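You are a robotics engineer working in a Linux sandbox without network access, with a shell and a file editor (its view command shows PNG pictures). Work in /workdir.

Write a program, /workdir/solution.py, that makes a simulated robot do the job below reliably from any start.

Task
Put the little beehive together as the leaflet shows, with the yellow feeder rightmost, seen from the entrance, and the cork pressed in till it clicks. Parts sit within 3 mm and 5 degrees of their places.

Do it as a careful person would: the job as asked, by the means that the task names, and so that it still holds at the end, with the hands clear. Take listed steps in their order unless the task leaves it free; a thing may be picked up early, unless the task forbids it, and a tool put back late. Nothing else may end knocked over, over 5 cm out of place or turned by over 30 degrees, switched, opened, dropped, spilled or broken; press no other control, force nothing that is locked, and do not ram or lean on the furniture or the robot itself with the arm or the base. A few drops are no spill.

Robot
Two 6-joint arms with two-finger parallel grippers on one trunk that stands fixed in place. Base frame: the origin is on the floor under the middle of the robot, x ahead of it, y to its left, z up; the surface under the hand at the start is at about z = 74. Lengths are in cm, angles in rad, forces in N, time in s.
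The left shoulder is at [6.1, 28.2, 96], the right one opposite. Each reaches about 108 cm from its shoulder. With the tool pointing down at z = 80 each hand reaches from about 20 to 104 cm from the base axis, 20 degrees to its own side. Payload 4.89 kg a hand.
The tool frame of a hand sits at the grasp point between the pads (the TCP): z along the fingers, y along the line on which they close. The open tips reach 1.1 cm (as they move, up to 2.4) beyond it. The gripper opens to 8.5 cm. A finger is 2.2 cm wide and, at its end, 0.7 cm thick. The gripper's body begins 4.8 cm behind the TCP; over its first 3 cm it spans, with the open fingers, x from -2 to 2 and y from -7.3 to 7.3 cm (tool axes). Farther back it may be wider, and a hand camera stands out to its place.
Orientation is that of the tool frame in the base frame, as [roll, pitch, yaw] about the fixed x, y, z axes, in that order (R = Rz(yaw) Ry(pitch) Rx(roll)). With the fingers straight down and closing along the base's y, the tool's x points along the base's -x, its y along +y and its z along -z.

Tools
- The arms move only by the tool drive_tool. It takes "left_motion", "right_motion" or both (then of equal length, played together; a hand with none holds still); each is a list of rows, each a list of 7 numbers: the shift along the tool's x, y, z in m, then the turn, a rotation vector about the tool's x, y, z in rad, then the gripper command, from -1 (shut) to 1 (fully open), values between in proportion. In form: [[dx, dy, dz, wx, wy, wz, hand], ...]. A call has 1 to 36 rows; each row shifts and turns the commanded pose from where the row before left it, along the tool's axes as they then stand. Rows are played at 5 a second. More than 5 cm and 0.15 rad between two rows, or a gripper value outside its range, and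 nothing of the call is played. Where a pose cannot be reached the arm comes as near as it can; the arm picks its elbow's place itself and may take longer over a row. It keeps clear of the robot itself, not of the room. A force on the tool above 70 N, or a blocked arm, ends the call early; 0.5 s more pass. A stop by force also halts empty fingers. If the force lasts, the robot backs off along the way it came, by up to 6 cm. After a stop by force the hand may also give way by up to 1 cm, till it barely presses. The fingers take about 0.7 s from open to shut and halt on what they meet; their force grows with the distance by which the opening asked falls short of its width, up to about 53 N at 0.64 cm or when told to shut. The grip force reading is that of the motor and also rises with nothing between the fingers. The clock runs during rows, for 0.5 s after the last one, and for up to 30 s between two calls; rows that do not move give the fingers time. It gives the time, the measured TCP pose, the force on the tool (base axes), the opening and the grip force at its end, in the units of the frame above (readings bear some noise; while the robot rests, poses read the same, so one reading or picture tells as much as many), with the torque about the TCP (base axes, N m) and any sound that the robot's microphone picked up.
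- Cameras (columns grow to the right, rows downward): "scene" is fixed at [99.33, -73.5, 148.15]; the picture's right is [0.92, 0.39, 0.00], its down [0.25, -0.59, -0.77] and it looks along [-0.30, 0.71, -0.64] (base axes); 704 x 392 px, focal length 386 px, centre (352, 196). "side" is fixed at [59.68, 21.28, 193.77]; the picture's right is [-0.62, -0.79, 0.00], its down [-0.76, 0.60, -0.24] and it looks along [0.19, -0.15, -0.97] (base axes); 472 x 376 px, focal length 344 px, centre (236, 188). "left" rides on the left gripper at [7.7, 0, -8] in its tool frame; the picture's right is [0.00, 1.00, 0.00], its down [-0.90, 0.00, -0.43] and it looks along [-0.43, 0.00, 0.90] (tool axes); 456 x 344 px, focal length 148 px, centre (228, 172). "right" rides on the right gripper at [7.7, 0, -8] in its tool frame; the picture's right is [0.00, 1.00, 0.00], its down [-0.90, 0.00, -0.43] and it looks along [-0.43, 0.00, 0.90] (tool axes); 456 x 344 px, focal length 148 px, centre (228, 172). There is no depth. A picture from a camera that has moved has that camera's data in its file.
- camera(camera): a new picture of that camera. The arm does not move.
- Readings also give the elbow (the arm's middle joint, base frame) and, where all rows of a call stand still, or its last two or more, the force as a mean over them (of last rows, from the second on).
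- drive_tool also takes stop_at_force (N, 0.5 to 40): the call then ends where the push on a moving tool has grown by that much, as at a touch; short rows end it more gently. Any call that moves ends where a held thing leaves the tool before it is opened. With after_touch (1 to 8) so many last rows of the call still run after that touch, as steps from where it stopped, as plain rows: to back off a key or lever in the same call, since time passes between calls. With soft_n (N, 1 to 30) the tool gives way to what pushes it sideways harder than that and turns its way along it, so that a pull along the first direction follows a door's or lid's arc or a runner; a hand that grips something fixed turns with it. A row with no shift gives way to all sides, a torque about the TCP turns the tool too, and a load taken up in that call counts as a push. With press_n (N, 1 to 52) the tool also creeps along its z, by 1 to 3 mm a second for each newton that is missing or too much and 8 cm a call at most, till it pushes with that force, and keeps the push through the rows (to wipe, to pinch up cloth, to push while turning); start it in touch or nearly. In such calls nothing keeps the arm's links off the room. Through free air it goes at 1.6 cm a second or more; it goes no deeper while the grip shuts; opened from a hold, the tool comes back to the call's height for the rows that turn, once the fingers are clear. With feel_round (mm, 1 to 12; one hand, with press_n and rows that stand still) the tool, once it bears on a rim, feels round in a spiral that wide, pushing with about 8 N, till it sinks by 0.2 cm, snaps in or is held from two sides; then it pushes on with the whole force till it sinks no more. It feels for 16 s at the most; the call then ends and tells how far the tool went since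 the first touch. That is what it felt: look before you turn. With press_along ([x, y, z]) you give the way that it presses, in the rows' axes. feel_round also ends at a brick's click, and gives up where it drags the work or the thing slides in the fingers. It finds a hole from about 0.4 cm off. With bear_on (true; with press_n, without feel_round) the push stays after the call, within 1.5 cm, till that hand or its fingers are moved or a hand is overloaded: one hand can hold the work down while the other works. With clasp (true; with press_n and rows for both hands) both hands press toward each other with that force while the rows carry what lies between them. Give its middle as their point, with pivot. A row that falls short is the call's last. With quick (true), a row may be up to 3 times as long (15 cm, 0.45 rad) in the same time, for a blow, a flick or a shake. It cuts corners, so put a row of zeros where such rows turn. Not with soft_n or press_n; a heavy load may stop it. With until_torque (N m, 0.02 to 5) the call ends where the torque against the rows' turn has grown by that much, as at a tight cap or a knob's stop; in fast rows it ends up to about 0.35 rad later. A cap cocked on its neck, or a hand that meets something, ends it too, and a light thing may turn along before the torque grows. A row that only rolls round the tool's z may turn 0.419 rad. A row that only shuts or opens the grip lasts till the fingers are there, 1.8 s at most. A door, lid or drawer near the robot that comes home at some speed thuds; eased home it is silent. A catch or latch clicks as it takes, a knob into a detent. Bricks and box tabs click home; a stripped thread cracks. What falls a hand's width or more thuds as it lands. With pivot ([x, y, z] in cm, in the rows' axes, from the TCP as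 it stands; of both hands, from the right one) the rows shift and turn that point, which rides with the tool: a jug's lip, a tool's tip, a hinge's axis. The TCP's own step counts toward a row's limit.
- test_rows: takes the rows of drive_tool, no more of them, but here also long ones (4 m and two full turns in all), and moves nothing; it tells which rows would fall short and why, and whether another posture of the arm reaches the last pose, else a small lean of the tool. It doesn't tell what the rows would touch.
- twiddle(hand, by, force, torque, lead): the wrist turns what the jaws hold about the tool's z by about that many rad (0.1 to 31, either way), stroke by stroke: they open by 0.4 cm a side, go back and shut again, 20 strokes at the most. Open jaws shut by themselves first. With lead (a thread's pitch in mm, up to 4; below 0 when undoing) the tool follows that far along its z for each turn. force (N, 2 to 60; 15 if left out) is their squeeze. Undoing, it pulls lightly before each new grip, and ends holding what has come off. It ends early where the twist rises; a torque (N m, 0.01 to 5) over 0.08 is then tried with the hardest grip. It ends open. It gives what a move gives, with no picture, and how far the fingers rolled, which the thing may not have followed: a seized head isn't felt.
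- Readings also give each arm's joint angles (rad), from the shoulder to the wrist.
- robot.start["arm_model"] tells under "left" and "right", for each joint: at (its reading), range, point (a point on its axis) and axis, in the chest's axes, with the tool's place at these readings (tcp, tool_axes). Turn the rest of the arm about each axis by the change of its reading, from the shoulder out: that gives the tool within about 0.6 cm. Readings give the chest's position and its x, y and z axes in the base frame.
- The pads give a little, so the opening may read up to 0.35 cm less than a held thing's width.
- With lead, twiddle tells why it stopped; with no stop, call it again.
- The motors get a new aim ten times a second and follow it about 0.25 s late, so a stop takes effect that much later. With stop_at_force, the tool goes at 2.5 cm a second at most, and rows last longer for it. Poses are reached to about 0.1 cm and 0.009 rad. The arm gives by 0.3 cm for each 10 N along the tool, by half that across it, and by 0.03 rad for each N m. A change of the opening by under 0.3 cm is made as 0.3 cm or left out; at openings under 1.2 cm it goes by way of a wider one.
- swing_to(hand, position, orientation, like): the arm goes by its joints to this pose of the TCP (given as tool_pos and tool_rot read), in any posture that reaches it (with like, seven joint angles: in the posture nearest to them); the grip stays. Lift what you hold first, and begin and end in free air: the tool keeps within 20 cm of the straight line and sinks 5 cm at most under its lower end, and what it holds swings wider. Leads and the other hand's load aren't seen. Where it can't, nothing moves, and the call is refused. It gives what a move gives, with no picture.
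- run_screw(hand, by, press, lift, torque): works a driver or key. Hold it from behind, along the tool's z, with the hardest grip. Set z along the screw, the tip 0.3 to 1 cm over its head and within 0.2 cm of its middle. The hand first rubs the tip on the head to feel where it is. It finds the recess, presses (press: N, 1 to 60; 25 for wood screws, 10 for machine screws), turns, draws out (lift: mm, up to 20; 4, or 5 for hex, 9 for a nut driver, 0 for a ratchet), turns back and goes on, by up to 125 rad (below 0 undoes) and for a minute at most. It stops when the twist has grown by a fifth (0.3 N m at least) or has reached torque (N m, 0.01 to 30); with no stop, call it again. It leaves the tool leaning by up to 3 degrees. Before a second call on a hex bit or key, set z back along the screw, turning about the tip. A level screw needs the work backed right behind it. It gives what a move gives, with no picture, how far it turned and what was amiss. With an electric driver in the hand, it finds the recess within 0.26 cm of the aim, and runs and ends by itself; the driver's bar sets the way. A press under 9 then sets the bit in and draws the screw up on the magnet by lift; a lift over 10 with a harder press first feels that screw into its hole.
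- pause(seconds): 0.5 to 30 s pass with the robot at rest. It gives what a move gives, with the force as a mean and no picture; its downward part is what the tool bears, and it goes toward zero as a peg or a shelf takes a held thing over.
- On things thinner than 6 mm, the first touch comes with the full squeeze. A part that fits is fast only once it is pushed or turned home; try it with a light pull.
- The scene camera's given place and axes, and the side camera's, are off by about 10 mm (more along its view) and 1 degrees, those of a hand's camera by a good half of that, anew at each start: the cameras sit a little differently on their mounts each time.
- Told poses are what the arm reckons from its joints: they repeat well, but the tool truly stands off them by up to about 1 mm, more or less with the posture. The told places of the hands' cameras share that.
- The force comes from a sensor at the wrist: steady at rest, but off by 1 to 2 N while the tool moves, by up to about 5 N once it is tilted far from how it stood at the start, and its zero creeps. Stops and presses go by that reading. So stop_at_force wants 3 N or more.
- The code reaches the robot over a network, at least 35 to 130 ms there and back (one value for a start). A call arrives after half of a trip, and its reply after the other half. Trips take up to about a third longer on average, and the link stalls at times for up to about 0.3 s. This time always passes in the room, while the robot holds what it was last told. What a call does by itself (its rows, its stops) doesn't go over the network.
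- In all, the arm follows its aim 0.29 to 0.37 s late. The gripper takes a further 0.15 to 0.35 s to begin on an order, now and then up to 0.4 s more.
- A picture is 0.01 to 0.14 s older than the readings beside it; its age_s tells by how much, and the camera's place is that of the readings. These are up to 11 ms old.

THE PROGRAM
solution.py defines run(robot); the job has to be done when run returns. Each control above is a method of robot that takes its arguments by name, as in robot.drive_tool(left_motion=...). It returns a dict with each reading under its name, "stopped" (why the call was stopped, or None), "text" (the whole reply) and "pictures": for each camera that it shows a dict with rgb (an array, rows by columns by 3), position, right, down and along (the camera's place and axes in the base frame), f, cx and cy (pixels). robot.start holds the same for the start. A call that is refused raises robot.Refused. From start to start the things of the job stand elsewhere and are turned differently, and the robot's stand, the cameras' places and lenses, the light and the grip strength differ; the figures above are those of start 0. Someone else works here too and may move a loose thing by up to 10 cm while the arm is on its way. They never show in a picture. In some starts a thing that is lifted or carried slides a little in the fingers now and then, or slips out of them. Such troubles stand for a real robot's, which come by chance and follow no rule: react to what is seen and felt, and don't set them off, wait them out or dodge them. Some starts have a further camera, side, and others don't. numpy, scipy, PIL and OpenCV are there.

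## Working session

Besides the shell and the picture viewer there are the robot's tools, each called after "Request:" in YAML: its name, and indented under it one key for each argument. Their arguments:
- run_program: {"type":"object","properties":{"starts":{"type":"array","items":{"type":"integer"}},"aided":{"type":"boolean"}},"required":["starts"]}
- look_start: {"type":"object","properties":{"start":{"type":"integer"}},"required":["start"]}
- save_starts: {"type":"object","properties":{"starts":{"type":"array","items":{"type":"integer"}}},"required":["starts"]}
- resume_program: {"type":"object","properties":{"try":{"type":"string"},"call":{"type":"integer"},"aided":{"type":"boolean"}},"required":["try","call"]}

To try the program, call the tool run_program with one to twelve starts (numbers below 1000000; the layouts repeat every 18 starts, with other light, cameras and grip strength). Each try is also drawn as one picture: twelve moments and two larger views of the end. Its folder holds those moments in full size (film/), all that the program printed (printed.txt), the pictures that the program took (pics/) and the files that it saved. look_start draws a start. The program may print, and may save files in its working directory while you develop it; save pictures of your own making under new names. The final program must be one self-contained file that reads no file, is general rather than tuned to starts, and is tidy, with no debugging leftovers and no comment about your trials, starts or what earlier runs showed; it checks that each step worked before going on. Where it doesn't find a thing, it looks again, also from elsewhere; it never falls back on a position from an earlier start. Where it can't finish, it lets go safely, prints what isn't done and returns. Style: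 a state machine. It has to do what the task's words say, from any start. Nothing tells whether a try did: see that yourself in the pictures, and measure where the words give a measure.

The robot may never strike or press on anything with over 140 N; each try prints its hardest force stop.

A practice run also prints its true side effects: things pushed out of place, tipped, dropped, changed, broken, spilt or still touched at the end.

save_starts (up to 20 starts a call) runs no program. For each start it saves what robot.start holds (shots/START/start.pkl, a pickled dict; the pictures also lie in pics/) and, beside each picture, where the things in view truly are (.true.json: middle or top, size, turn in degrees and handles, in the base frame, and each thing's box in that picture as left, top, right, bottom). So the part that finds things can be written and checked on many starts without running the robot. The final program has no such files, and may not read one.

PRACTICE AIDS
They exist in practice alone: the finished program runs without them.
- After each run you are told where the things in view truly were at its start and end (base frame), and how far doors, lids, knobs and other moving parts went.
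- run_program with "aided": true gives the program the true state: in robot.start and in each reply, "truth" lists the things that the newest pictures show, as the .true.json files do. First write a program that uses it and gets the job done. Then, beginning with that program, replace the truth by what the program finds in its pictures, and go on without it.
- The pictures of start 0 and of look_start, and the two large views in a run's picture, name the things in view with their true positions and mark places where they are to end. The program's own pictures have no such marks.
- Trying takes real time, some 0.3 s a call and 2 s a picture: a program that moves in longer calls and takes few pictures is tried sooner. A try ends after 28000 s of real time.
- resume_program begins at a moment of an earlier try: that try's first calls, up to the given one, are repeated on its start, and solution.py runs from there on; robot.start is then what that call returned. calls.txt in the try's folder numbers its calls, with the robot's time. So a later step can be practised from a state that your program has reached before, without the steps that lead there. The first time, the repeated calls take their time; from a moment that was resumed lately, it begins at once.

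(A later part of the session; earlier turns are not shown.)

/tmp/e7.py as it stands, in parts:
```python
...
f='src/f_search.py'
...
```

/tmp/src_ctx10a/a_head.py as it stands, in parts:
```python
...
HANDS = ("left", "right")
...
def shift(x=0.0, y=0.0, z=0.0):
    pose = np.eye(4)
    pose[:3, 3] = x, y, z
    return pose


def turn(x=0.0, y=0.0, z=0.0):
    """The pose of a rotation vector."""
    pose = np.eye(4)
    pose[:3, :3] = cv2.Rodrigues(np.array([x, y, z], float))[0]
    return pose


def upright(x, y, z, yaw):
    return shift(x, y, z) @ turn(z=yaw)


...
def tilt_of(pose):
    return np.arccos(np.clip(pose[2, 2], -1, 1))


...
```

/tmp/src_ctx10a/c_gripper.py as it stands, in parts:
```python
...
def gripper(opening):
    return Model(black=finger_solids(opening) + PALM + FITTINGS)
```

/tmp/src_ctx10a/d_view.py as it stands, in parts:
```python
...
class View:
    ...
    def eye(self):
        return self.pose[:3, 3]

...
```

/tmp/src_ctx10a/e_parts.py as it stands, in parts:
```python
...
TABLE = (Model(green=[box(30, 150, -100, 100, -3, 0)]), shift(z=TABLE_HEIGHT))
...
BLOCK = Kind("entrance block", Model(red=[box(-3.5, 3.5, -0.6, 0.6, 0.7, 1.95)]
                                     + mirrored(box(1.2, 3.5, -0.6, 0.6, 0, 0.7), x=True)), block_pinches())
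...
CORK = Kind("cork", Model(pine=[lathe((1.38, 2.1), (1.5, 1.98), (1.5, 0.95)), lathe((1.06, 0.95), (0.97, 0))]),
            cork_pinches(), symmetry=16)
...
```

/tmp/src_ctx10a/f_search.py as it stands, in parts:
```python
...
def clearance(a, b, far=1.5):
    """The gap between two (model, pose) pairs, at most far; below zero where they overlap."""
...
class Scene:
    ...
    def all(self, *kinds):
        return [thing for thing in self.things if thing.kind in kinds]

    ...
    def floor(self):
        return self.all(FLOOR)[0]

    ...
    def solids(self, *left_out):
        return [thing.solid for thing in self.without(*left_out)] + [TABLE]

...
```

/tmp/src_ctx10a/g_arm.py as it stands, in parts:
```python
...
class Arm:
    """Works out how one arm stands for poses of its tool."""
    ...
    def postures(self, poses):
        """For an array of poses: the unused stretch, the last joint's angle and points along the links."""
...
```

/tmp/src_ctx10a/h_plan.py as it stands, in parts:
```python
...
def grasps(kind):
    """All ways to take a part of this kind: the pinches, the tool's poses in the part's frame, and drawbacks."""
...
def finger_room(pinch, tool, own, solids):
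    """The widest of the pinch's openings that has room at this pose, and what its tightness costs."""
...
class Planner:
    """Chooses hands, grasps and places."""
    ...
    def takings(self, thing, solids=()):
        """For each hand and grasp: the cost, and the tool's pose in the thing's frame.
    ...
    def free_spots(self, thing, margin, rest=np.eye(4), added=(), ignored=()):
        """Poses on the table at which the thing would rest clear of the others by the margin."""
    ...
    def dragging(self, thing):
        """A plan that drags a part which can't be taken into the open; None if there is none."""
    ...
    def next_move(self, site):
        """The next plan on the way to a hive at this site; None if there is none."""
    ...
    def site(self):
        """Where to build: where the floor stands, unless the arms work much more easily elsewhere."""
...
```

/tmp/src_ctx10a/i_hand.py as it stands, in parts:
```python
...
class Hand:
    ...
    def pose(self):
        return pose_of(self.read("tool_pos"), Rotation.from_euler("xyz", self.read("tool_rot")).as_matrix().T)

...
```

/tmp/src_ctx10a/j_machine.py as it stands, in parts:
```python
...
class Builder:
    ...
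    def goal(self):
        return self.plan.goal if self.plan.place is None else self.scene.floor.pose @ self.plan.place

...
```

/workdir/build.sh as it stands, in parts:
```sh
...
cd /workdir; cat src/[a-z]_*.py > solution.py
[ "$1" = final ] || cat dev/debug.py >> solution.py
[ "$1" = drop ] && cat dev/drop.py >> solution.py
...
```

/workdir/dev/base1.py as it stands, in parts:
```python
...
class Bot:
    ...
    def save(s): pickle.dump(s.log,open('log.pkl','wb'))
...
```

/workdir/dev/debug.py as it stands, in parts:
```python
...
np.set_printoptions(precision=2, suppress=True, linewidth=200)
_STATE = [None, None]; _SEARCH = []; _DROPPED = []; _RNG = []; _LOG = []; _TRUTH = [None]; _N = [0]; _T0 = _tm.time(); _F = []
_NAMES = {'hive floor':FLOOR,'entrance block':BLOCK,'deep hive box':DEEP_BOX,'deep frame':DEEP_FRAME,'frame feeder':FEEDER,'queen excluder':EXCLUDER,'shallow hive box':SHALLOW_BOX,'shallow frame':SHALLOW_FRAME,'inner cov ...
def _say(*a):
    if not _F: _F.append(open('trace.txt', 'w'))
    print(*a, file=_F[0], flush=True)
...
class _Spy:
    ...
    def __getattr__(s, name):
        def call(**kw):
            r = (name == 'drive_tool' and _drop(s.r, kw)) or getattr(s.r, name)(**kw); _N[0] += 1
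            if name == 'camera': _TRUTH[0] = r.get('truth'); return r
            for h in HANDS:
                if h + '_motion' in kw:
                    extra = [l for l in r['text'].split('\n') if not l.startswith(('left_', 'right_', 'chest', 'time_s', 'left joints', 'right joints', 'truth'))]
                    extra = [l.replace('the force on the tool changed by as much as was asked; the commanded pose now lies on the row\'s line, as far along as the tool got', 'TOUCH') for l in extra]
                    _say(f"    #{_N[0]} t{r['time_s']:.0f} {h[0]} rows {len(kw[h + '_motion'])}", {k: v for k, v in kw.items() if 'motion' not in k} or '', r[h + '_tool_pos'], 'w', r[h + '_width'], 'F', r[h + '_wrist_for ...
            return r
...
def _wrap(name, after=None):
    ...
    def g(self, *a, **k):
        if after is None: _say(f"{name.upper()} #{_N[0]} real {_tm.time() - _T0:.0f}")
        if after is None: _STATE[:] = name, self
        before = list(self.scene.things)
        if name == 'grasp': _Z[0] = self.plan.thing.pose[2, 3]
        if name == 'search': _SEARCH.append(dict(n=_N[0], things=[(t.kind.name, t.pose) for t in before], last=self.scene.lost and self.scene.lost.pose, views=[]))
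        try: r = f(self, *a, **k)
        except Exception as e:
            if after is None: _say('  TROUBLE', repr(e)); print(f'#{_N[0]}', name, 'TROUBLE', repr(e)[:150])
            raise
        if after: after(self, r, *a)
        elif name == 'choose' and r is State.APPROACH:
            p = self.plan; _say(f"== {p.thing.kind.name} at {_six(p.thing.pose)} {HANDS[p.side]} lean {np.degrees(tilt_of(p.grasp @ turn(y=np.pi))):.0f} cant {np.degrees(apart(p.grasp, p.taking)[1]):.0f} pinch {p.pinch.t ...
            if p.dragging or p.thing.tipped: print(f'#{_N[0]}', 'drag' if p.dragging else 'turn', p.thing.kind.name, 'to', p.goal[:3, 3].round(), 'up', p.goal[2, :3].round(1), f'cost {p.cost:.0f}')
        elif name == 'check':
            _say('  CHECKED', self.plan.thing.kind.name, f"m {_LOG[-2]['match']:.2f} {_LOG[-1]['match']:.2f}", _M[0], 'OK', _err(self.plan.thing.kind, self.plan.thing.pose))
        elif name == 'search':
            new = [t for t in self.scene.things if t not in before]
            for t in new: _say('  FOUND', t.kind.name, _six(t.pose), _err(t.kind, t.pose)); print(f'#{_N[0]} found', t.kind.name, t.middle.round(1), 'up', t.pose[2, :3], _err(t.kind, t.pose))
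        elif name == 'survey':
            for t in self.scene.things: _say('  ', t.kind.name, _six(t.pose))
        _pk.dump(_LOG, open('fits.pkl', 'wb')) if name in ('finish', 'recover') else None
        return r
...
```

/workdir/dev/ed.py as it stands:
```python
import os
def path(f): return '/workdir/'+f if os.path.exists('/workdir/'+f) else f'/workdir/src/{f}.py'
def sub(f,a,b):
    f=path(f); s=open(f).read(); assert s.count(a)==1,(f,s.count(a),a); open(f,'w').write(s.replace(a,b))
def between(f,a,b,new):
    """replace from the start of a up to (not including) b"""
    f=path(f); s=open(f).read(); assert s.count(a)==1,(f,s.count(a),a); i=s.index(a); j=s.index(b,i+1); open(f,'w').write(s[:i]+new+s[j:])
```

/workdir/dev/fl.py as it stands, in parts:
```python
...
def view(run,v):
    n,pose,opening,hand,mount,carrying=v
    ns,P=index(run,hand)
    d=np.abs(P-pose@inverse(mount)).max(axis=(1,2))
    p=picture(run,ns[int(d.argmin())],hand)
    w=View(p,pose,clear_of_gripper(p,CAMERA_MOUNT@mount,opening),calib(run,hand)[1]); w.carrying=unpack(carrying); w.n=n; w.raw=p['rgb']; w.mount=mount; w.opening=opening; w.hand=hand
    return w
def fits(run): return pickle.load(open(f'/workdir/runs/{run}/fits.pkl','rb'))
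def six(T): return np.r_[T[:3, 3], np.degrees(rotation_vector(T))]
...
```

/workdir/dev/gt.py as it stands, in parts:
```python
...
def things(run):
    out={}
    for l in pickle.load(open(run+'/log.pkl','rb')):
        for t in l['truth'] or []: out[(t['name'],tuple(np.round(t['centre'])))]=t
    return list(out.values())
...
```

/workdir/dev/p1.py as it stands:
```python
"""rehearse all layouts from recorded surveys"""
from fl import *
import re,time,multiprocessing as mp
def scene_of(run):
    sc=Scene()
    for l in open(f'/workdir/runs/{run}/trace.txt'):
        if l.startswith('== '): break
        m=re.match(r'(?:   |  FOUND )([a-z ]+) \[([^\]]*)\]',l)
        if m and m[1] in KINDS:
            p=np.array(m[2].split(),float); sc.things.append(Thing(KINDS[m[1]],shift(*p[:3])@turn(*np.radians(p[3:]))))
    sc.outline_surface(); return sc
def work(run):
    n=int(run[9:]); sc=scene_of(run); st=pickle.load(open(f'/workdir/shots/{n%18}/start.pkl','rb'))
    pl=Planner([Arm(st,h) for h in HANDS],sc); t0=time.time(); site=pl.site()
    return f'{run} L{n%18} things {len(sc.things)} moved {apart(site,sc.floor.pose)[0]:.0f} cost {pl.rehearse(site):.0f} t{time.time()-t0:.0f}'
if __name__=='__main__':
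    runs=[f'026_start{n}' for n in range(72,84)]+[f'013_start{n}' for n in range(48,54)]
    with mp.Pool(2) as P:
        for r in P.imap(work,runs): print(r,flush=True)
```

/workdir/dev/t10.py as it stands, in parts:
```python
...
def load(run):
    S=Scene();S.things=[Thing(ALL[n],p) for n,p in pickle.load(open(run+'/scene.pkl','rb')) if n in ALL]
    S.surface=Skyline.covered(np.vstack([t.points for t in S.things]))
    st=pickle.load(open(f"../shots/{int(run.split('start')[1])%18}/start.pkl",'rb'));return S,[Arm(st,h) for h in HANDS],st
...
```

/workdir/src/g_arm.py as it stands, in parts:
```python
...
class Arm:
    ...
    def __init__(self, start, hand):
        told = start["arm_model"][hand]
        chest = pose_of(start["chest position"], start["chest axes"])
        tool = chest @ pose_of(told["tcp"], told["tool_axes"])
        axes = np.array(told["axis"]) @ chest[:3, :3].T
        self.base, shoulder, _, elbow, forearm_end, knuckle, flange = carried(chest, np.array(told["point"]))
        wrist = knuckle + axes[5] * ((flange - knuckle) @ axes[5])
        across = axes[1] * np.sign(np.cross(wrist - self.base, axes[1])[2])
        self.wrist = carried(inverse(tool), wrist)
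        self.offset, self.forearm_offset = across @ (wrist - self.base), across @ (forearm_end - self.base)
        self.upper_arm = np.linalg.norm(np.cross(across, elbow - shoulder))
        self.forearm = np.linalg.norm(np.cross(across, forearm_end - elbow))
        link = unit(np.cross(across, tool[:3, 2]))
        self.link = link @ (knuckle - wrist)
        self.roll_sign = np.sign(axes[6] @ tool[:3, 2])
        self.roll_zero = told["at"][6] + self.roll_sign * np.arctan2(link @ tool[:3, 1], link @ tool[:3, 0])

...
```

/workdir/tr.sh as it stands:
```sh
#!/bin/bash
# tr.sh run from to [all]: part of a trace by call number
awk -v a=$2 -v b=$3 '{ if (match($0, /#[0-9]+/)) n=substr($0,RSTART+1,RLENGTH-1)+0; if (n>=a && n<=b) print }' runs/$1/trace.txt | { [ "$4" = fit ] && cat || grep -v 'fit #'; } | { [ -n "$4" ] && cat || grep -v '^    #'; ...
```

```bash
cd /workdir
./tr.sh 029_start115 0 76 | tail -48
```

```text
== entrance block at [ 64.79 8.6 74.02 0.03 0.02 115.32] right lean 0 cant 0 pinch [0. 0. 0.75] w1.2 open 3.0/3.0 cost 0.1 -> hive [77.45 6.59 75.33 0.44 0.39 89.26] atte
APPROACH #22 real 378
 locate entrance block True err [-0.07 0.16 -0.05] yaw 0.5 tilt 0.0/0
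GRASP #25 real 392
 locate entrance block True err [-0.05 0.17 -0.03] yaw 0.4 tilt 0.1/0
 locate entrance block True err [-0.06 0.16 -0.03] yaw 0.5 tilt 0.1/0
 hold [ 0.03 -0. 0.07 -0. 0.17 0. ] err [-0.16 0.07 -0.04] yaw -0.5 tilt 0.1/0
CARRY #31 real 397
 hold [ 0.03 -0. 0.07 -0. 0.17 0. ] err [-0.14 0.15 0.02] yaw 0.5 tilt 0.4/0
 hive [ 83.92 6.5 74.04 -0.02 -0.05 -90.5 ] err [-0.08 0.11 0.04] yaw -0.5 tilt 0.1/0
SEAT #34 real 401
 hold [ 0.03 -0. 0.07 -0. 0.17 0. ] err [-0.09 0.18 -0.01] yaw 0.0 tilt 0.1/0
 hive [ 83.9 6.52 74.03 0.01 0.01 -90.41] err [-0.1 0.13 0.03] yaw -0.4 tilt 0.0/0
 lower -0.5 [0. 0.] -> -0.03
 hold [ 0.03 -0. 0.07 0. 0.17 0. ] err [-0.07 0.19 -0.03] yaw -0.2 tilt 0.1/0
 hive [ 83.95 6.51 74.05 -0.05 -0.01 -90.54] err [-0.05 0.13 0.05] yaw -0.5 tilt 0.0/0
CHECK #41 real 409
 misfit aside 0.03 proud -0.00
 CHECKED entrance block m 0.69 0.73 aside 0.03 proud -0.00 OK err [-0.05 0.17 0.03] yaw -0.5 tilt 0.0/0
CHOOSE #45 real 412
== deep box at [94.82 43.05 74.11 0.4 0.09 6.28] left lean 0 cant 0 pinch [-8.2 0. 8.7] w1.2 open 3.0/3.0 cost 0.1 -> hive [ 83.95 6.51 77.3 -0.05 -0.01 -90.54] attempt 1
APPROACH #45 real 413
 locate deep box True err [0.04 0. 0.11] yaw -0.4 tilt 0.1/0
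GRASP #49 real 418
 locate deep box True err [ 0.05 -0.03 0.13] yaw -0.5 tilt 0.1/0
 locate deep box True err [ 0.05 -0.01 0.12] yaw -0.4 tilt 0.2/0
 hold [ 0. -0. 0.03 -0. -0.2 0. ] err [ 0.02 -0.04 0.15] yaw -0.5 tilt 0.4/0
CARRY #55 real 425
 hold [ 0. -0. 0.03 -0. -0.2 0. ] err [-0.84 -1.43 3.4 ] yaw -1.2 tilt 1.0/14
 hive [ 83.95 6.51 74.05 -0.05 -0.01 -90.54] err [7.35 5.73 0.05] yaw -3.5 tilt 0.0/0
 TROUBLE Trouble("the hive isn't seen where it stood")
RECOVER #57 real 431
CARRY #57 real 432
SET_DOWN #58 real 437
 hold [-0.01 -0. 0.86 -0. -0.2 -0. ] err [-0.35 -0.21 0.92] yaw -0.4 tilt 0.6/1
 lower -0.5 -> 0.76
 misfit aside 0.13 proud 0.86
 locate deep box True err [-0.21 0.45 0.37] yaw -0.2 tilt 1.5/0
CHOOSE #64 real 444
INSPECT #64 real 444
 hive [ 83.95 6.51 74.05 -0.05 -0.01 -90.54] err [7.45 5.73 0.05] yaw -3.5 tilt 0.0/0
 TROUBLE IndexError('list index out of range')
RECOVER #72 real 455
CHOOSE #72 real 455
== deep box at [ 94.21 40.49 74.37 -1.17 -1.13 -75.24] left lean 10 cant 0 pinch [8.2 0. 8.7] w1.2 open 3.0/3.0 cost 0.2 -> hive [ 83.95 6.51 77.3 -0.05 -0.01 -90.54] att
APPROACH #72 real 456
 locate deep box True err [0.06 0.08 0.13] yaw 0.2 tilt 0.2/0
GRASP #75 real 460
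```

```bash
cd /workdir; ./tr.sh 029_start115 49 60 fit | cut -c1-200; cd dev; python - <<'E'
from fl import *
import glob
fs=sorted(glob.glob('/workdir/runs/029_start115/pics/0[4-6]*_left.png')); print([f[-12:] for f in fs])
ims=[np.array(Image.open(f).convert('RGB')) for f in fs[:6]]
Image.fromarray(np.vstack([np.hstack(ims[:3]),np.hstack(ims[3:6])])).save('/tmp/a.png')
E
```

```text
 fit #49 n1 match 0.80 3 moved [ 0.02 -0.03 0.11 0.15 0. 0.33]
 fit #49 n1 match 0.80 12 moved [ 0.02 -0.03 0.11 0.14 0. 0.33]
 locate deep box True err [0.04 0. 0.11] yaw -0.4 tilt 0.1/0
GRASP #49 real 418
 #50 t104 l rows 2 [86.69, 42.0, 88.86] w 3.04 F [-0.7, 0.2, -0.1] T [-0.04, -0.1, 0.0]
 #51 t107 l rows 9 sf4 [86.73, 42.04, 85.33] w 3.04 F [-0.3, -0.1, 0.8] T [0.01, -0.04, 0.03]
 fit #52 n1 match 0.77 3 moved [ 0.01 -0.04 0.13 0.12 -0.01 -0.07]
 fit #52 n1 match 0.77 12 moved [ 0.01 -0.04 0.13 0.12 -0. -0.06]
 locate deep box True err [ 0.05 -0.03 0.13] yaw -0.5 tilt 0.1/0
 fit #52 n2 match 0.77 3 moved [ 0. 0.03 0.12 0.2 -0.02 0.04]
 fit #52 n2 match 0.77 12 moved [ 0. 0.03 0.12 0.21 -0.02 0.04]
 locate deep box True err [ 0.05 -0.01 0.12] yaw -0.4 tilt 0.2/0
 #53 t109 l rows 2 [86.72, 42.04, 85.34] w 1.19 F [-0.8, -0.2, 1.3] T [-0.05, 0.26, -0.04]
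 #54 t111 l rows 6 sf14 [86.7, 42.02, 87.21] w 1.19 F [-0.1, -0.1, -3.1] T [-0.03, 0.21, -0.01]
 fit #55 in hand moved [ 0. 0. 0. 0. 0. -0.]
 hold [ 0. -0. 0.03 -0. -0.2 0. ] err [ 0.02 -0.04 0.15] yaw -0.5 tilt 0.4/0
CARRY #55 real 425
 #56 t116 l rows 17 [89.3, 17.77, 91.12] w 1.33 F [1.6, 1.4, -2.5] T [0.16, -0.21, 0.23]
 fit #57 in hand moved [0. 0. 0. 0. 0. 0.]
 hold [ 0. -0. 0.03 -0. -0.2 0. ] err [-0.84 -1.43 3.4 ] yaw -1.2 tilt 1.0/14
 fit #57 n1 match 0.02 3 moved [-0.16 0.12 -0. -0. -0. 1.23]
 fit #57 n1 match 0.03 12 moved [ 0.39 -0.9 0.02 0. -0. 1.31]
 hive [ 83.95 6.51 74.05 -0.05 -0.01 -90.54] err [7.35 5.73 0.05] yaw -3.5 tilt 0.0/0
 TROUBLE Trouble("the hive isn't seen where it stood")
RECOVER #57 real 431
CARRY #57 real 432
 #58 t121 l rows 20 [91.94, 47.86, 87.04] w 1.19 F [-0.9, 0.8, -0.2] T [-0.06, -0.06, -0.05]
SET_DOWN #58 real 437
 fit #59 in hand moved [ 0. 0.01 -0.83 -0. -0. 0. ]
 hold [-0.01 -0. 0.86 -0. -0.2 -0. ] err [-0.35 -0.21 0.92] yaw -0.4 tilt 0.6/1
 #60 t122 l rows 2 sf5.0 [91.9, 47.95, 87.04] w 1.19 F [0.3, -0.2, -0.5] T [-0.15, 0.22, -0.05]
['061_left.png', '064_left.png', '068_left.png']Traceback (most recent call last):
  File "<stdin>", line 5, in <module>
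    return _nx.concatenate(arrs, 1, dtype=dtype, casting=casting)
           ~~~~~~~~~~~~~~~^^^^^^^^^^^^^^^^^^^^^^^^^^^^^^^^^^^^^^^
ValueError: need at least one array to concatenate
```

View /tmp/a.png

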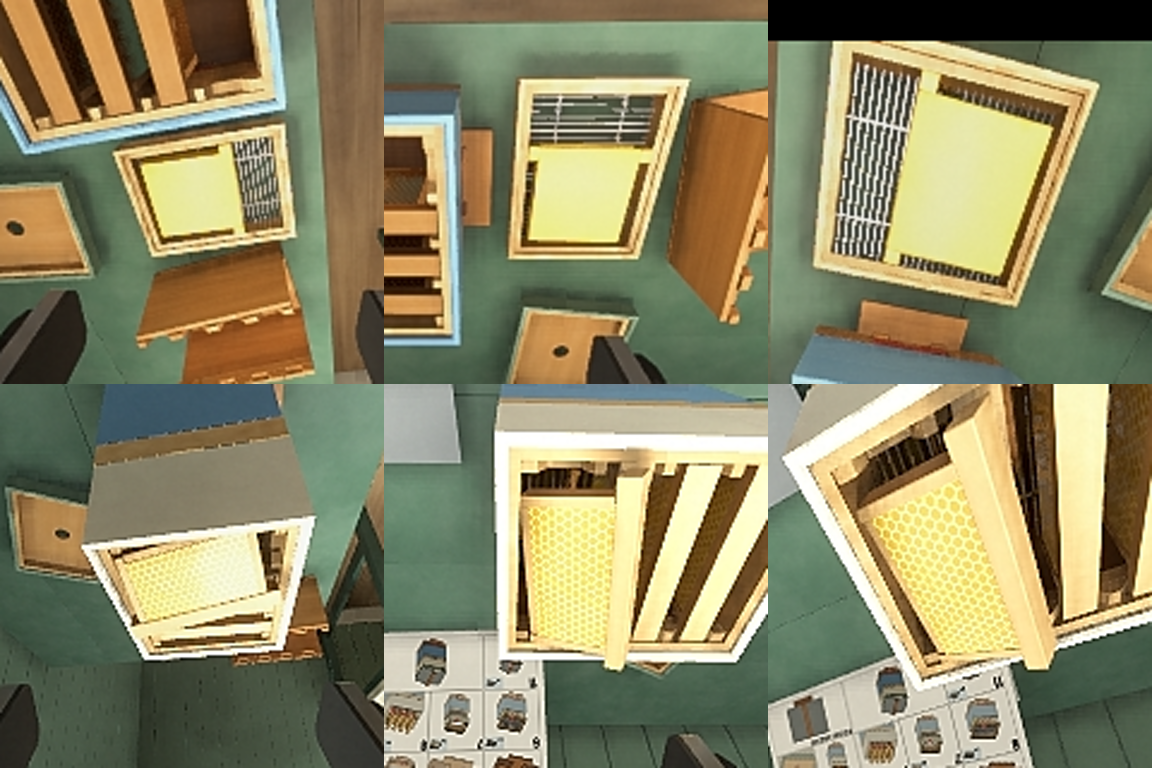

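```bash
cd /workdir/dev; cat > pv.py <<'E'
"""pv.py RUN n,n,..: the raw pictures taken at these call numbers"""
from fl import *
run=sys.argv[1]; F=fits(run); ims=[]
for n in map(int,sys.argv[2].split(',')):
    f=[f for f in F if f['n']==n][0]; ims.append(view(run,f['views'][-1]).raw)
ims+=[ims[0]*0]*(-len(ims)%3)
Image.fromarray(np.vstack([np.hstack(ims[i:i+3]) for i in range(0,len(ims),3)])).save('/tmp/a.png')
E
python pv.py 029_start115 55,57,59
```

```text
(no output)
```

View /tmp/a.png

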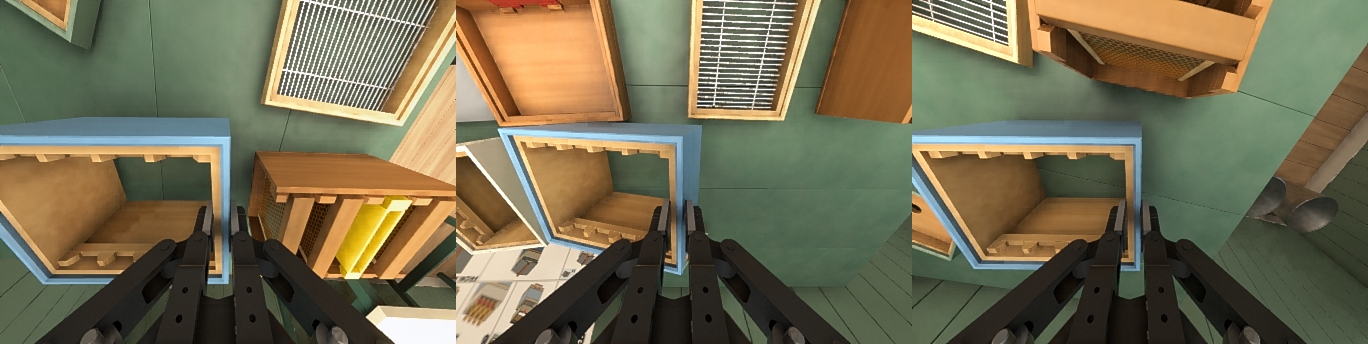

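```bash
cd /workdir; export OMP_NUM_THREADS=1 OPENBLAS_NUM_THREADS=1; python - <<'E'
import sys; sys.path.insert(0,'/workdir/dev')
from ed import *
sub('dev/debug.py',"_SEARCH = [];","_SEARCH = [dict(n=0, things=[], last=None, views=[])];")
sub('dev/debug.py',"if name == 'search': _SEARCH.append","if name in ('search', 'inspect'): _SEARCH.append")
sub('dev/debug.py',"'w', r[h + '_width'], 'F'","'w', r[h + '_width'], 'g', r[h + '_grasp_force'], 'F'")
sub('dev/debug.py',"if after is None: _say('  TROUBLE', repr(e));","if after is None: _say('  TROUBLE', repr(e), '' if isinstance(e, Trouble) else __import__('traceback').format_exc());")
E
./tr.sh 029_start113 0 40 | cut -c1-140 | head -34; for r in runs/*_start{23,41,59,77,95}; do echo $r; grep -m2 '^== ' $r/trace.txt | cut -c1-230| sed 's/  */ /g'; done
```

```text
SURVEY #0 real 0
 roof [ 76.05 -29.12 73.98 -0.15 -0.17 1.1 ]
 deep box [101.58 34.64 73.94 -0.19 0.13 20.2 ]
 shallow box [ 93.31 -57.13 73.99 0.01 -0.03 168.18]
 queen excluder [73.37 9. 73.95 -0.19 0.28 0. ]
 inner cover [ 98.45 10.12 73.96 0.27 0.31 173.74]
 floor [ 88.3 -9.76 73.94 0.06 0.04 -95.15]
 deep rack [74.49 25.64 73.93 0.3 0.02 9.35]
 shallow rack [ 71.91 -45.95 73.98 -0.22 -0.06 1.18]
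 deep frame [68.27 24.53 75.53 -0.09 -0.75 9.49]
 deep frame [76.77 26.03 75.59 0.24 -1.25 9.67]
 deep frame [81.15 26.75 75.59 0.3 -2.07 9.46]
 feeder [72.13 25.65 75.41 1.75 1.35 9.84]
 shallow frame [ 72.32 -55.85 74.17 -0.33 -0.24 97.42]
 shallow frame [ 92.75 -30.97 73.88 0.01 -0.18 55.89]
 shallow frame [ 64.04 -46.42 75.06 -5.2 -0.85 25.42]
 shallow frame [ 76.75 -45. 74.83 1.57 -1.78 89.97]
 entrance block [104.32 -3.45 74. -0.02 -0.06 150.17]
 cork [ 69.61 -11.5 74. 0.01 -0. -0. ]
CHOOSE #22 real 122
SEARCH #22 real 301
 locate inner cover True err [ 0.04 -0.03 -0.14] yaw -0.4 tilt 0.0/0
 station [104.32 -3.45 74. ]
 FOUND entrance block [104.26 -3.48 73.86 1.76 -0.7 -29.76] err [ 0.14 -0. -0.16] yaw 0.2 tilt 1.9/0
CHOOSE #28 real 359
SEARCH #28 real 381
 locate inner cover True err [ 0.04 -0.01 -0.18] yaw -0.4 tilt 0.1/0
 station [104.24 -3.5 74. ]
 FOUND entrance block [104.27 -3.47 73.87 2.67 -1.52 -30.03] err [ 0.13 -0.01 -0.16] yaw -0.0 tilt 3.0/0
CHOOSE #34 real 430
FINISH #34 real 449
runs/006_start23
runs/012_start41
== cork at [ 69.62 -11.59 74.15 -0.12 -0.07 -1.28] right lean 0 cant 0 Pinch(x=0, y=0, bottom=1.1, heading=np.float64(0.0), width=3.0, openings=(5.0, 4.0), drawback=0.0) open 5.0/5.0 cost 2.5 -> table [ 94. -42. 74. 0. 0.
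== floor at [ 88.26 -9.85 73.98 -0.69 -0.51 -95.18] right lean 0 cant 0 Pinch(x=8.2, y=0, bottom=1.5999999999999996, heading=0, width=1.2, openings=(3.0, 2.0), drawback=0.0) open 3.0/3.0 cost 0.2 -> table [ 74. -10. 74. 0. 
runs/013_start59
== cork at [ 69.37 -11.53 74. -0.01 -0.01 -0.88] right lean 0 cant 0 Pinch(x=0, y=0, bottom=1.1, heading=np.float64(1.1780972450961724), width=3.0, openings=(5.0, 4.0), drawback=0.0) open 5.0/5.0 cost 2.5 -> table [ 94. -42.
== floor at [ 88.09 -9.81 73.94 -0.11 0.1 -95.13] right lean 0 cant 0 Pinch(x=8.2, y=0, bottom=1.5999999999999996, heading=0, width=1.2, openings=(3.0, 2.0), drawback=0.0) open 3.0/3.0 cost 0.2 -> table [ 74. -10. 74. 0. 
runs/026_start77
== cork at [ 69.45 -11.73 74.01 -0.01 -0.01 -0.06] right lean 0 cant 0 pinch [0. 0. 1.1] w3.0 open 5.0/5.0 cost 2.6 -> table [ 94. -42. 74. 0. 0. -60.] attempt 1
== floor at [ 88.13 -9.87 74.03 -0.43 -0.06 -95.16] right lean 0 cant 0 pinch [8.2 0. 1.6] w1.2 open 3.0/3.0 cost 0.6 -> table [ 70. -10. 74. 0. 0. 90.] attempt 2
runs/028_start95
== cork at [ 69.39 -11.55 74. -0.01 -0. 0.1 ] right lean 0 cant 0 pinch [0. 0. 1.1] w3.0 open 5.0/5.0 cost 2.5 -> table [ 94. -42. 74. 0. 0. -15.] attempt 1
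== floor at [ 88.14 -9.79 74.01 -0.39 -0. -95.15] right lean 0 cant 0 pinch [8.2 0. 1.6] w1.2 open 3.0/3.0 cost 0.2 -> table [ 74. -10. 74. 0. 0. 180.] attempt 2grep: runs/006_start23/trace.txt: No such file or directory
```

```bash
cd /workdir; ./tr.sh 029_start105 20 120 | grep -v 'hive \[\|hold \[' | cut -c1-210 | head -60;  grep '^== ' runs/029_start105/trace.txt | head -5 | sed 's/  */ /g'
```

```text
 roof [ 74.53 -19.54 74.05 -0.12 -0.24 0.04]
 deep box [107.62 41.91 74.04 -0.11 0.16 30.34]
 shallow box [ 94.12 -45.57 74.05 0.13 -0. 103.9 ]
 queen excluder [72.05 18.38 74.01 -0.3 0.15 -1.29]
 inner cover [96.3 19.51 74.05 -0.04 -0.08 8.64]
 floor [ 87.18 -1.79 74.05 -0.08 0.23 -169.4 ]
 deep rack [ 74.47 36.58 74.08 -0.29 -0.08 161.45]
 shallow rack [ 73.35 -36.55 74.04 -0.2 -0.2 0.16]
 deep frame [ 68.53 38.46 75.73 -2.29 0.43 161.56]
 deep frame [ 76.64 35.88 75.69 -1.34 -0.27 161.6 ]
 deep frame [ 80.45 34.57 75.75 0.5 -0.61 161.75]
 feeder [ 72.4 37.33 75.68 0.13 -0.58 161.5 ]
 shallow frame [ 67.07 -36.51 75.67 -0.08 -2.01 0.33]
 shallow frame [ 79.92 -36.56 75.72 0.14 -1.95 0.16]
 shallow frame [ 74.21 -46.4 74.14 0.33 -0.42 107.19]
 shallow frame [ 99.02 -20.99 74.16 -1.27 0.64 120.94]
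 entrance block [72.99 5.68 74.01 -0.02 0.01 61.56]
 cork [65.74 -0.23 74.01 -0.01 -0.01 -0.35]
CHOOSE #22 real 91
== entrance block at [72.99 5.68 74.01 -0.02 0.01 61.56] left lean 0 cant 0 pinch [0. 0. 0.75] w1.2 open 3.0/2.0 cost 2.9 -> table [ 90. 34. 74. -0. -0. -120.] attempt 1
APPROACH #22 real 556
 locate entrance block True err [-0.06 -0.08 -0.02] yaw 0.2 tilt 0.0/0
GRASP #26 real 571
 locate entrance block True err [-0.07 -0.08 0.01] yaw 0.4 tilt 0.1/0
 locate entrance block True err [-0.06 -0.07 0.01] yaw 0.4 tilt 0.0/0
CARRY #32 real 576
 TROUBLE Trouble('the entrance block left the fingers')
RECOVER #34 real 580
SEARCH #35 real 581
 locate inner cover True err [-0.01 -0.11 0.07] yaw 0.5 tilt 0.0/0
 locate deep rack True 
 locate deep rack True 
 locate deep frame True err [-0.02 -0.02 0.03] yaw 0.4 tilt 0.1/0
 locate deep rack True 
 locate deep frame True err [-0.05 -0.01 0.09] yaw 0.5 tilt 0.4/0
 station [90.03 34.01 74. ]
 FOUND entrance block [ 95.79 31.96 74.88 51.48 -99.04 -89.99] err [-0.01 -0.08 0.19] yaw 0.6 tilt 95.3/90
CHOOSE #44 real 634
== floor at [ 87.18 -1.79 74.05 -0.08 0.23 -169.4 ] right lean 0 cant 0 pinch [8.2 0. 1.6] w1.2 open 3.0/3.0 cost 0.1 -> table [ 80. 0. 74. -0. -0. -90.] attempt 3
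APPROACH #44 real 634
 locate floor True err [-0.03 0.09 0.04] yaw 0.6 tilt 0.2/0
GRASP #48 real 645
 locate floor True err [-0.03 0.06 0.06] yaw 0.5 tilt 0.2/0
 locate floor True err [-0.03 0.08 0.04] yaw 0.6 tilt 0.3/0
CARRY #54 real 651
SET_DOWN #56 real 656
 lower -0.5 -> 0.10
 misfit aside 0.05 proud 0.17
 locate floor True err [-0.05 0.04 0.03] yaw 0.4 tilt 0.2/0
CHOOSE #63 real 664
== entrance block at [ 95.79 31.96 74.88 51.48 -99.04 -89.99] left lean 90 cant 0 pinch [ 2.6 -0.45 0.97] w1.95 open 3.55/3.55 cost 12.5 -> table [ 96.49 3.16 74.6 29.58 
APPROACH #63 real 685
 locate entrance block True err [-0.07 -0.11 0.17] yaw 0.3 tilt 94.3/90
GRASP #68 real 695
 locate entrance block True err [-0.04 -0.02 0.08] yaw 0.0 tilt 92.5/90
 locate entrance block True err [-0.06 -0.03 0.08] yaw 0.1 tilt 90.8/90
CARRY #75 real 702
SET_DOWN #77 real 705
 lower -0.5 -> 0.13
 misfit aside 0.05 proud 0.14
== entrance block at [72.99 5.68 74.01 -0.02 0.01 61.56] left lean 0 cant 0 pinch [0. 0. 0.75] w1.2 open 3.0/2.0 cost 2.9 -> table [ 90. 34. 74. -0. -0. -120.] attempt 1
== floor at [ 87.18 -1.79 74.05 -0.08 0.23 -169.4 ] right lean 0 cant 0 pinch [8.2 0. 1.6] w1.2 open 3.0/3.0 cost 0.1 -> table [ 80. 0. 74. -0. -0. -90.] attempt 3
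== entrance block at [ 95.79 31.96 74.88 51.48 -99.04 -89.99] left lean 90 cant 0 pinch [ 2.6 -0.45 0.97] w1.95 open 3.55/3.55 cost 12.5 -> table [ 96.49 3.16 74.6 29.58 -110.4 -110.4 ] attempt 4
== entrance block at [ 96.56 3.15 74.68 30.56 -110.52 -110.39] right lean 90 cant 0 pinch [ 2.6 -0.45 0.97] w1.95 open 3.55/3.55 cost 12.2 -> table [ 96.25 -0.94 74.6 15.7 -119.27 -119.27] attempt 5
== entrance block at [ 96.32 -0.9 74.59 17.26 -118.94 -119.56] right lean 90 cant 0 pinch [ 2.6 -0.45 0.97] w1.95 open 3.55/3.55 cost 11.6 -> table [ 96.25 -0.94 74.6 15.7 -119.27 -119.27] attempt 6
```

Request:
save_starts:
  starts: [105,113]

```text
shots/105: start.pkl, pics/000_scene.true.json, pics/000_right.true.json, pics/000_left.true.json, pics/000_side.true.json
shots/113: start.pkl, pics/000_scene.true.json, pics/000_right.true.json, pics/000_left.true.json, pics/000_side.true.json
```

```bash
cd /workdir/dev; export OMP_NUM_THREADS=1 OPENBLAS_NUM_THREADS=1; cat > p2.py <<'E'
"""why this site"""
from p1 import *
run=sys.argv[1]; n=int(run[9:]); sc=scene_of(run)
sc.things=sc.things[:18]
for k in (n,n%18):
    st=pickle.load(open(f'/workdir/shots/{k}/start.pkl','rb')); print(k,st['chest position'],np.round(st['chest axes'][0],3),Arm(st,'left').base)
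st=pickle.load(open(f'/workdir/shots/{n}/start.pkl','rb'))
pl=Planner([Arm(st,h) for h in HANDS],sc)
R=Planner.rehearse; N=Planner.next_move; L=[]
def r(self,site):
    L.clear(); t=time.time(); c=R(self,site); print(six(site)[[0,1,5]],round(c),round(time.time()-t),' '.join(L),flush=True); return c
def nm(self,site):
    p=N(self,site); L.append('NONE' if p is None else f"{p.thing.kind.name[:9].replace(' ','_')}{'' if p.place is not None else '>'+str(p.goal[:2,3].round().astype(int).tolist())}:{p.cost:.1f}"); return p
Planner.rehearse=r; Planner.next_move=nm
pl.site()
E
python p2.py 029_start113
```

```text
113 [-0.01, 0.0, 95.99] [1. 0. 0.] [ 5.99 42.   95.99]
5 [0.01, 0.02, 95.99] [ 1. -0.  0.] [ 6.03 42.02 95.99]
[ 88.3   -9.76 -95.15] 1500 4 NONE
[ 70. -10.  90.] 1504 5 cork>[94, -42]:2.5 floor>[70, -10]:0.6 NONE
[ 74. -10. 180.] 1504 5 cork>[94, -42]:2.5 floor>[74, -10]:0.2 NONE
[ 74. -10.  90.] 1505 5 cork>[94, -42]:2.5 floor>[74, -10]:0.7 NONE
[ 80. -10.  90.] 1501 3 floor>[80, -10]:0.7 NONE
[72. -8.  0.] 1504 5 cork>[94, -42]:2.5 floor>[72, -8]:0.2 NONE
```

```bash
cd /workdir/dev; export OMP_NUM_THREADS=1 OPENBLAS_NUM_THREADS=1; cat > t49.py <<'E'
from p1 import *
def why(pl,th):
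    sc=pl.scene; solids=sc.solids(th); P,G,D=grasps(th.kind)
    c0,ways=pl.takings(th); c1,_=pl.takings(th,solids)
    ok=[(s,n) for s in (0,1) for n in range(len(P)) if np.isfinite(c1[s,0,n])]
    room=[(s,n) for s,n in ok if finger_room(P[n],th.pose@ways[s,n],th.solid,solids)[0]]
    print('   reach',np.isfinite(c0).sum(),'links',len(ok),'room',len(room),[(int(s),P[n].width,round(float(c1[s,0,n]),1),int(np.degrees(tilt_of(th.pose@ways[s,n]@turn(y=np.pi))))) for s,n in room[:8]])
    for s,n in sorted(ok,key=lambda e:c1[e[0],0,e[1]])[:6]:
        tool=th.pose@ways[s,n]; o=P[n].openings[-1]
        print('     ',s,P[n].tips[:3,3],P[n].width,'cost %.1f'%c1[s,0,n],'lean',int(np.degrees(tilt_of(tool@turn(y=np.pi)))),'slack %.1f'%pl.arms[s].postures(tool[None])[0][0],[(t.kind.name,round(float(c),2)) for t in sc.things if (c:=clearance((gripper(o),tool),t.solid))<0.3],'table %.2f'%clearance((gripper(o),tool),TABLE))
    return room
if __name__=='__main__':
  for run in ('029_start113','028_start95'):
    sc=scene_of(run); sc.things=sc.things[:18]; st=pickle.load(open(f'/workdir/shots/113/start.pkl','rb')); pl=Planner([Arm(st,h) for h in HANDS],sc)
    th=sc.all(BLOCK)[0]; print(run,six(th.pose)); sc.floor.pose=upright(74,-10,74,np.pi); sc.all(CORK)[0].pose=shift(94,-42,74); sc.floor.place=np.eye(4)
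    why(pl,th); print(pl.next_move(sc.floor.pose), pl.dragging(th))
E
python t49.py | cut -c1-200 | grep -v '^  *\['; grep -m1 '^== entrance' ../runs/028_start95/trace.txt | sed 's/  */ /g'
```

```text
029_start113 [104.32  -3.45  74.    -0.02  -0.06 150.17]
   reach 16 links 8 room 0 []
      1 [2.6  0.   0.38] 1.2 cost 5.9 lean 36 slack 1.4 [('entrance block', 0.08)] table -0.15
      1 [2.6  0.   0.38] 1.2 cost 5.9 lean 36 slack 1.4 [('entrance block', 0.08)] table -0.15
      1 [2.6  0.   0.38] 1.2 cost 6.7 lean 44 slack 1.8 [('entrance block', 0.08)] table -0.15
      1 [2.6  0.   0.38] 1.2 cost 6.7 lean 44 slack 1.8 [('inner cover', -0.63), ('entrance block', 0.08)] table -0.15
      1 [0.   0.35 0.15] 7.0 cost 8.5 lean 49 slack 2.1 [] table -1.26
      1 [0.   0.35 0.15] 7.0 cost 8.5 lean 49 slack 2.1 [] table -1.26
None Plan(thing=Thing(kind=Kind(name='entrance block', model=<S.Model object at 0x7fc7f5c8f610>, pinches=[Pinch(tips=array([[ 0.  , -1.  ,  0.  , -2.6 ],
028_start95 [104.17  -3.48  74.     0.01  -0.04 150.2 ]
   reach 20 links 12 room 1 [(1, 1.2, 7.4, 44)]
      1 [2.6  0.   0.38] 1.2 cost 5.8 lean 36 slack 1.6 [('entrance block', 0.08)] table -0.15
      1 [2.6  0.   0.38] 1.2 cost 5.8 lean 36 slack 1.6 [('entrance block', 0.08)] table -0.15
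      1 [2.6  0.   0.38] 1.2 cost 6.7 lean 44 slack 1.9 [('entrance block', 0.08)] table -0.15
      1 [2.6  0.   0.38] 1.2 cost 6.7 lean 44 slack 1.9 [('inner cover', -0.66), ('entrance block', 0.08)] table -0.15
      1 [2.6  0.   0.38] 1.2 cost 7.2 lean 29 slack 0.4 [('entrance block', 0.08)] table -0.14
      1 [2.6  0.   0.38] 1.2 cost 7.2 lean 29 slack 0.4 [('entrance block', 0.08)] table -0.14
Plan(thing=Thing(kind=Kind(name='entrance block', model=<S.Model object at 0x7fc7f5c8f610>, pinches=[Pinch(tips=array([[ 0.  , -1.  ,  0.  , -2.6 ],
== entrance block at [104.17 -3.48 74. 0.01 -0.04 150.2 ] right lean 40 cant 22 pinch [0. 0. 0.75] w1.2 open 3.0/3.0 cost 7.8 -> hive [ 74.01 -3.64 75.25 0.04 0.24 179.91] attempt 3
```

```bash
cd /workdir/dev; export OMP_NUM_THREADS=1 OPENBLAS_NUM_THREADS=1; cat > t50.py <<'E'
from t49 import *
run='029_start105'
sc=scene_of(run); sc.things=sc.things[:18]; st=pickle.load(open(f'/workdir/shots/105/start.pkl','rb')); pl=Planner([Arm(st,h) for h in HANDS],sc)
sc.floor.pose=upright(80,0,74,-np.pi/2); sc.floor.place=np.eye(4); th=sc.all(BLOCK)[0]
P,G,D=grasps(BLOCK)
for v in ([95.79,31.96,74.88,51.48,-99.04,-89.99],[96.32,-0.9,74.59,17.26,-118.94,-119.56]):
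    th.pose=shift(*v[:3])@turn(*np.radians(v[3:])); print(th.middle,th.pose[:3,0],th.pose[:3,2])
    solids=sc.solids(th); c0,ways=pl.takings(th); c1,_=pl.takings(th,solids)
    for s in (0,1):
        for n in range(len(P)):
            if P[n].width==7 and np.isfinite(c0[s,0,n]):
                tool=th.pose@ways[s,n]
                print('  ',s,n,'%.1f %.1f'%(c0[s,0,n],c1[s,0,n]),'toolz in part',G[n][:3,2],[(t.kind.name,round(float(c),2)) for t in sc.things if (c:=clearance((gripper(8.4),tool),t.solid))<0.3],'table %.2f'%clearance((gripper(8.4),tool),TABLE))
    for m in (4.5,2.5,1.5): print(m,len(pl.free_spots(th,m)))
E
python t50.py
```

```text
[94.99 32.51 74.79] [-0.57 -0.82  0.01] [-0.82  0.57 -0.09]
   0 67 5.1 inf toolz in part [ 0.   -0.71 -0.71] [('deep rack', -1.8), ('deep frame', -0.67)] table -0.10
   0 68 5.1 inf toolz in part [-0.   -0.71 -0.71] [('deep rack', -1.8), ('deep frame', -0.67)] table -1.33
   0 75 5.1 inf toolz in part [ 0.   -0.71 -0.71] [('deep rack', -1.84), ('deep frame', -0.77)] table 0.59
   0 76 5.1 inf toolz in part [-0.   -0.71 -0.71] [('deep rack', -1.84), ('deep frame', -0.77)] table -0.63
4.5 1706
2.5 3432
1.5 4552
[96.06  0.04 74.59] [-0.96 -0.27 -0.01] [-0.27  0.96  0.  ]
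   0 67 5.4 inf toolz in part [ 0.   -0.71 -0.71] [] table -0.24
   0 68 5.4 inf toolz in part [-0.   -0.71 -0.71] [('inner cover', -1.35)] table -0.37
   0 75 5.4 inf toolz in part [ 0.   -0.71 -0.71] [] table 0.46
   0 76 5.4 inf toolz in part [-0.   -0.71 -0.71] [('inner cover', -1.53)] table 0.33
4.5 1706
2.5 3432
1.5 4552
```

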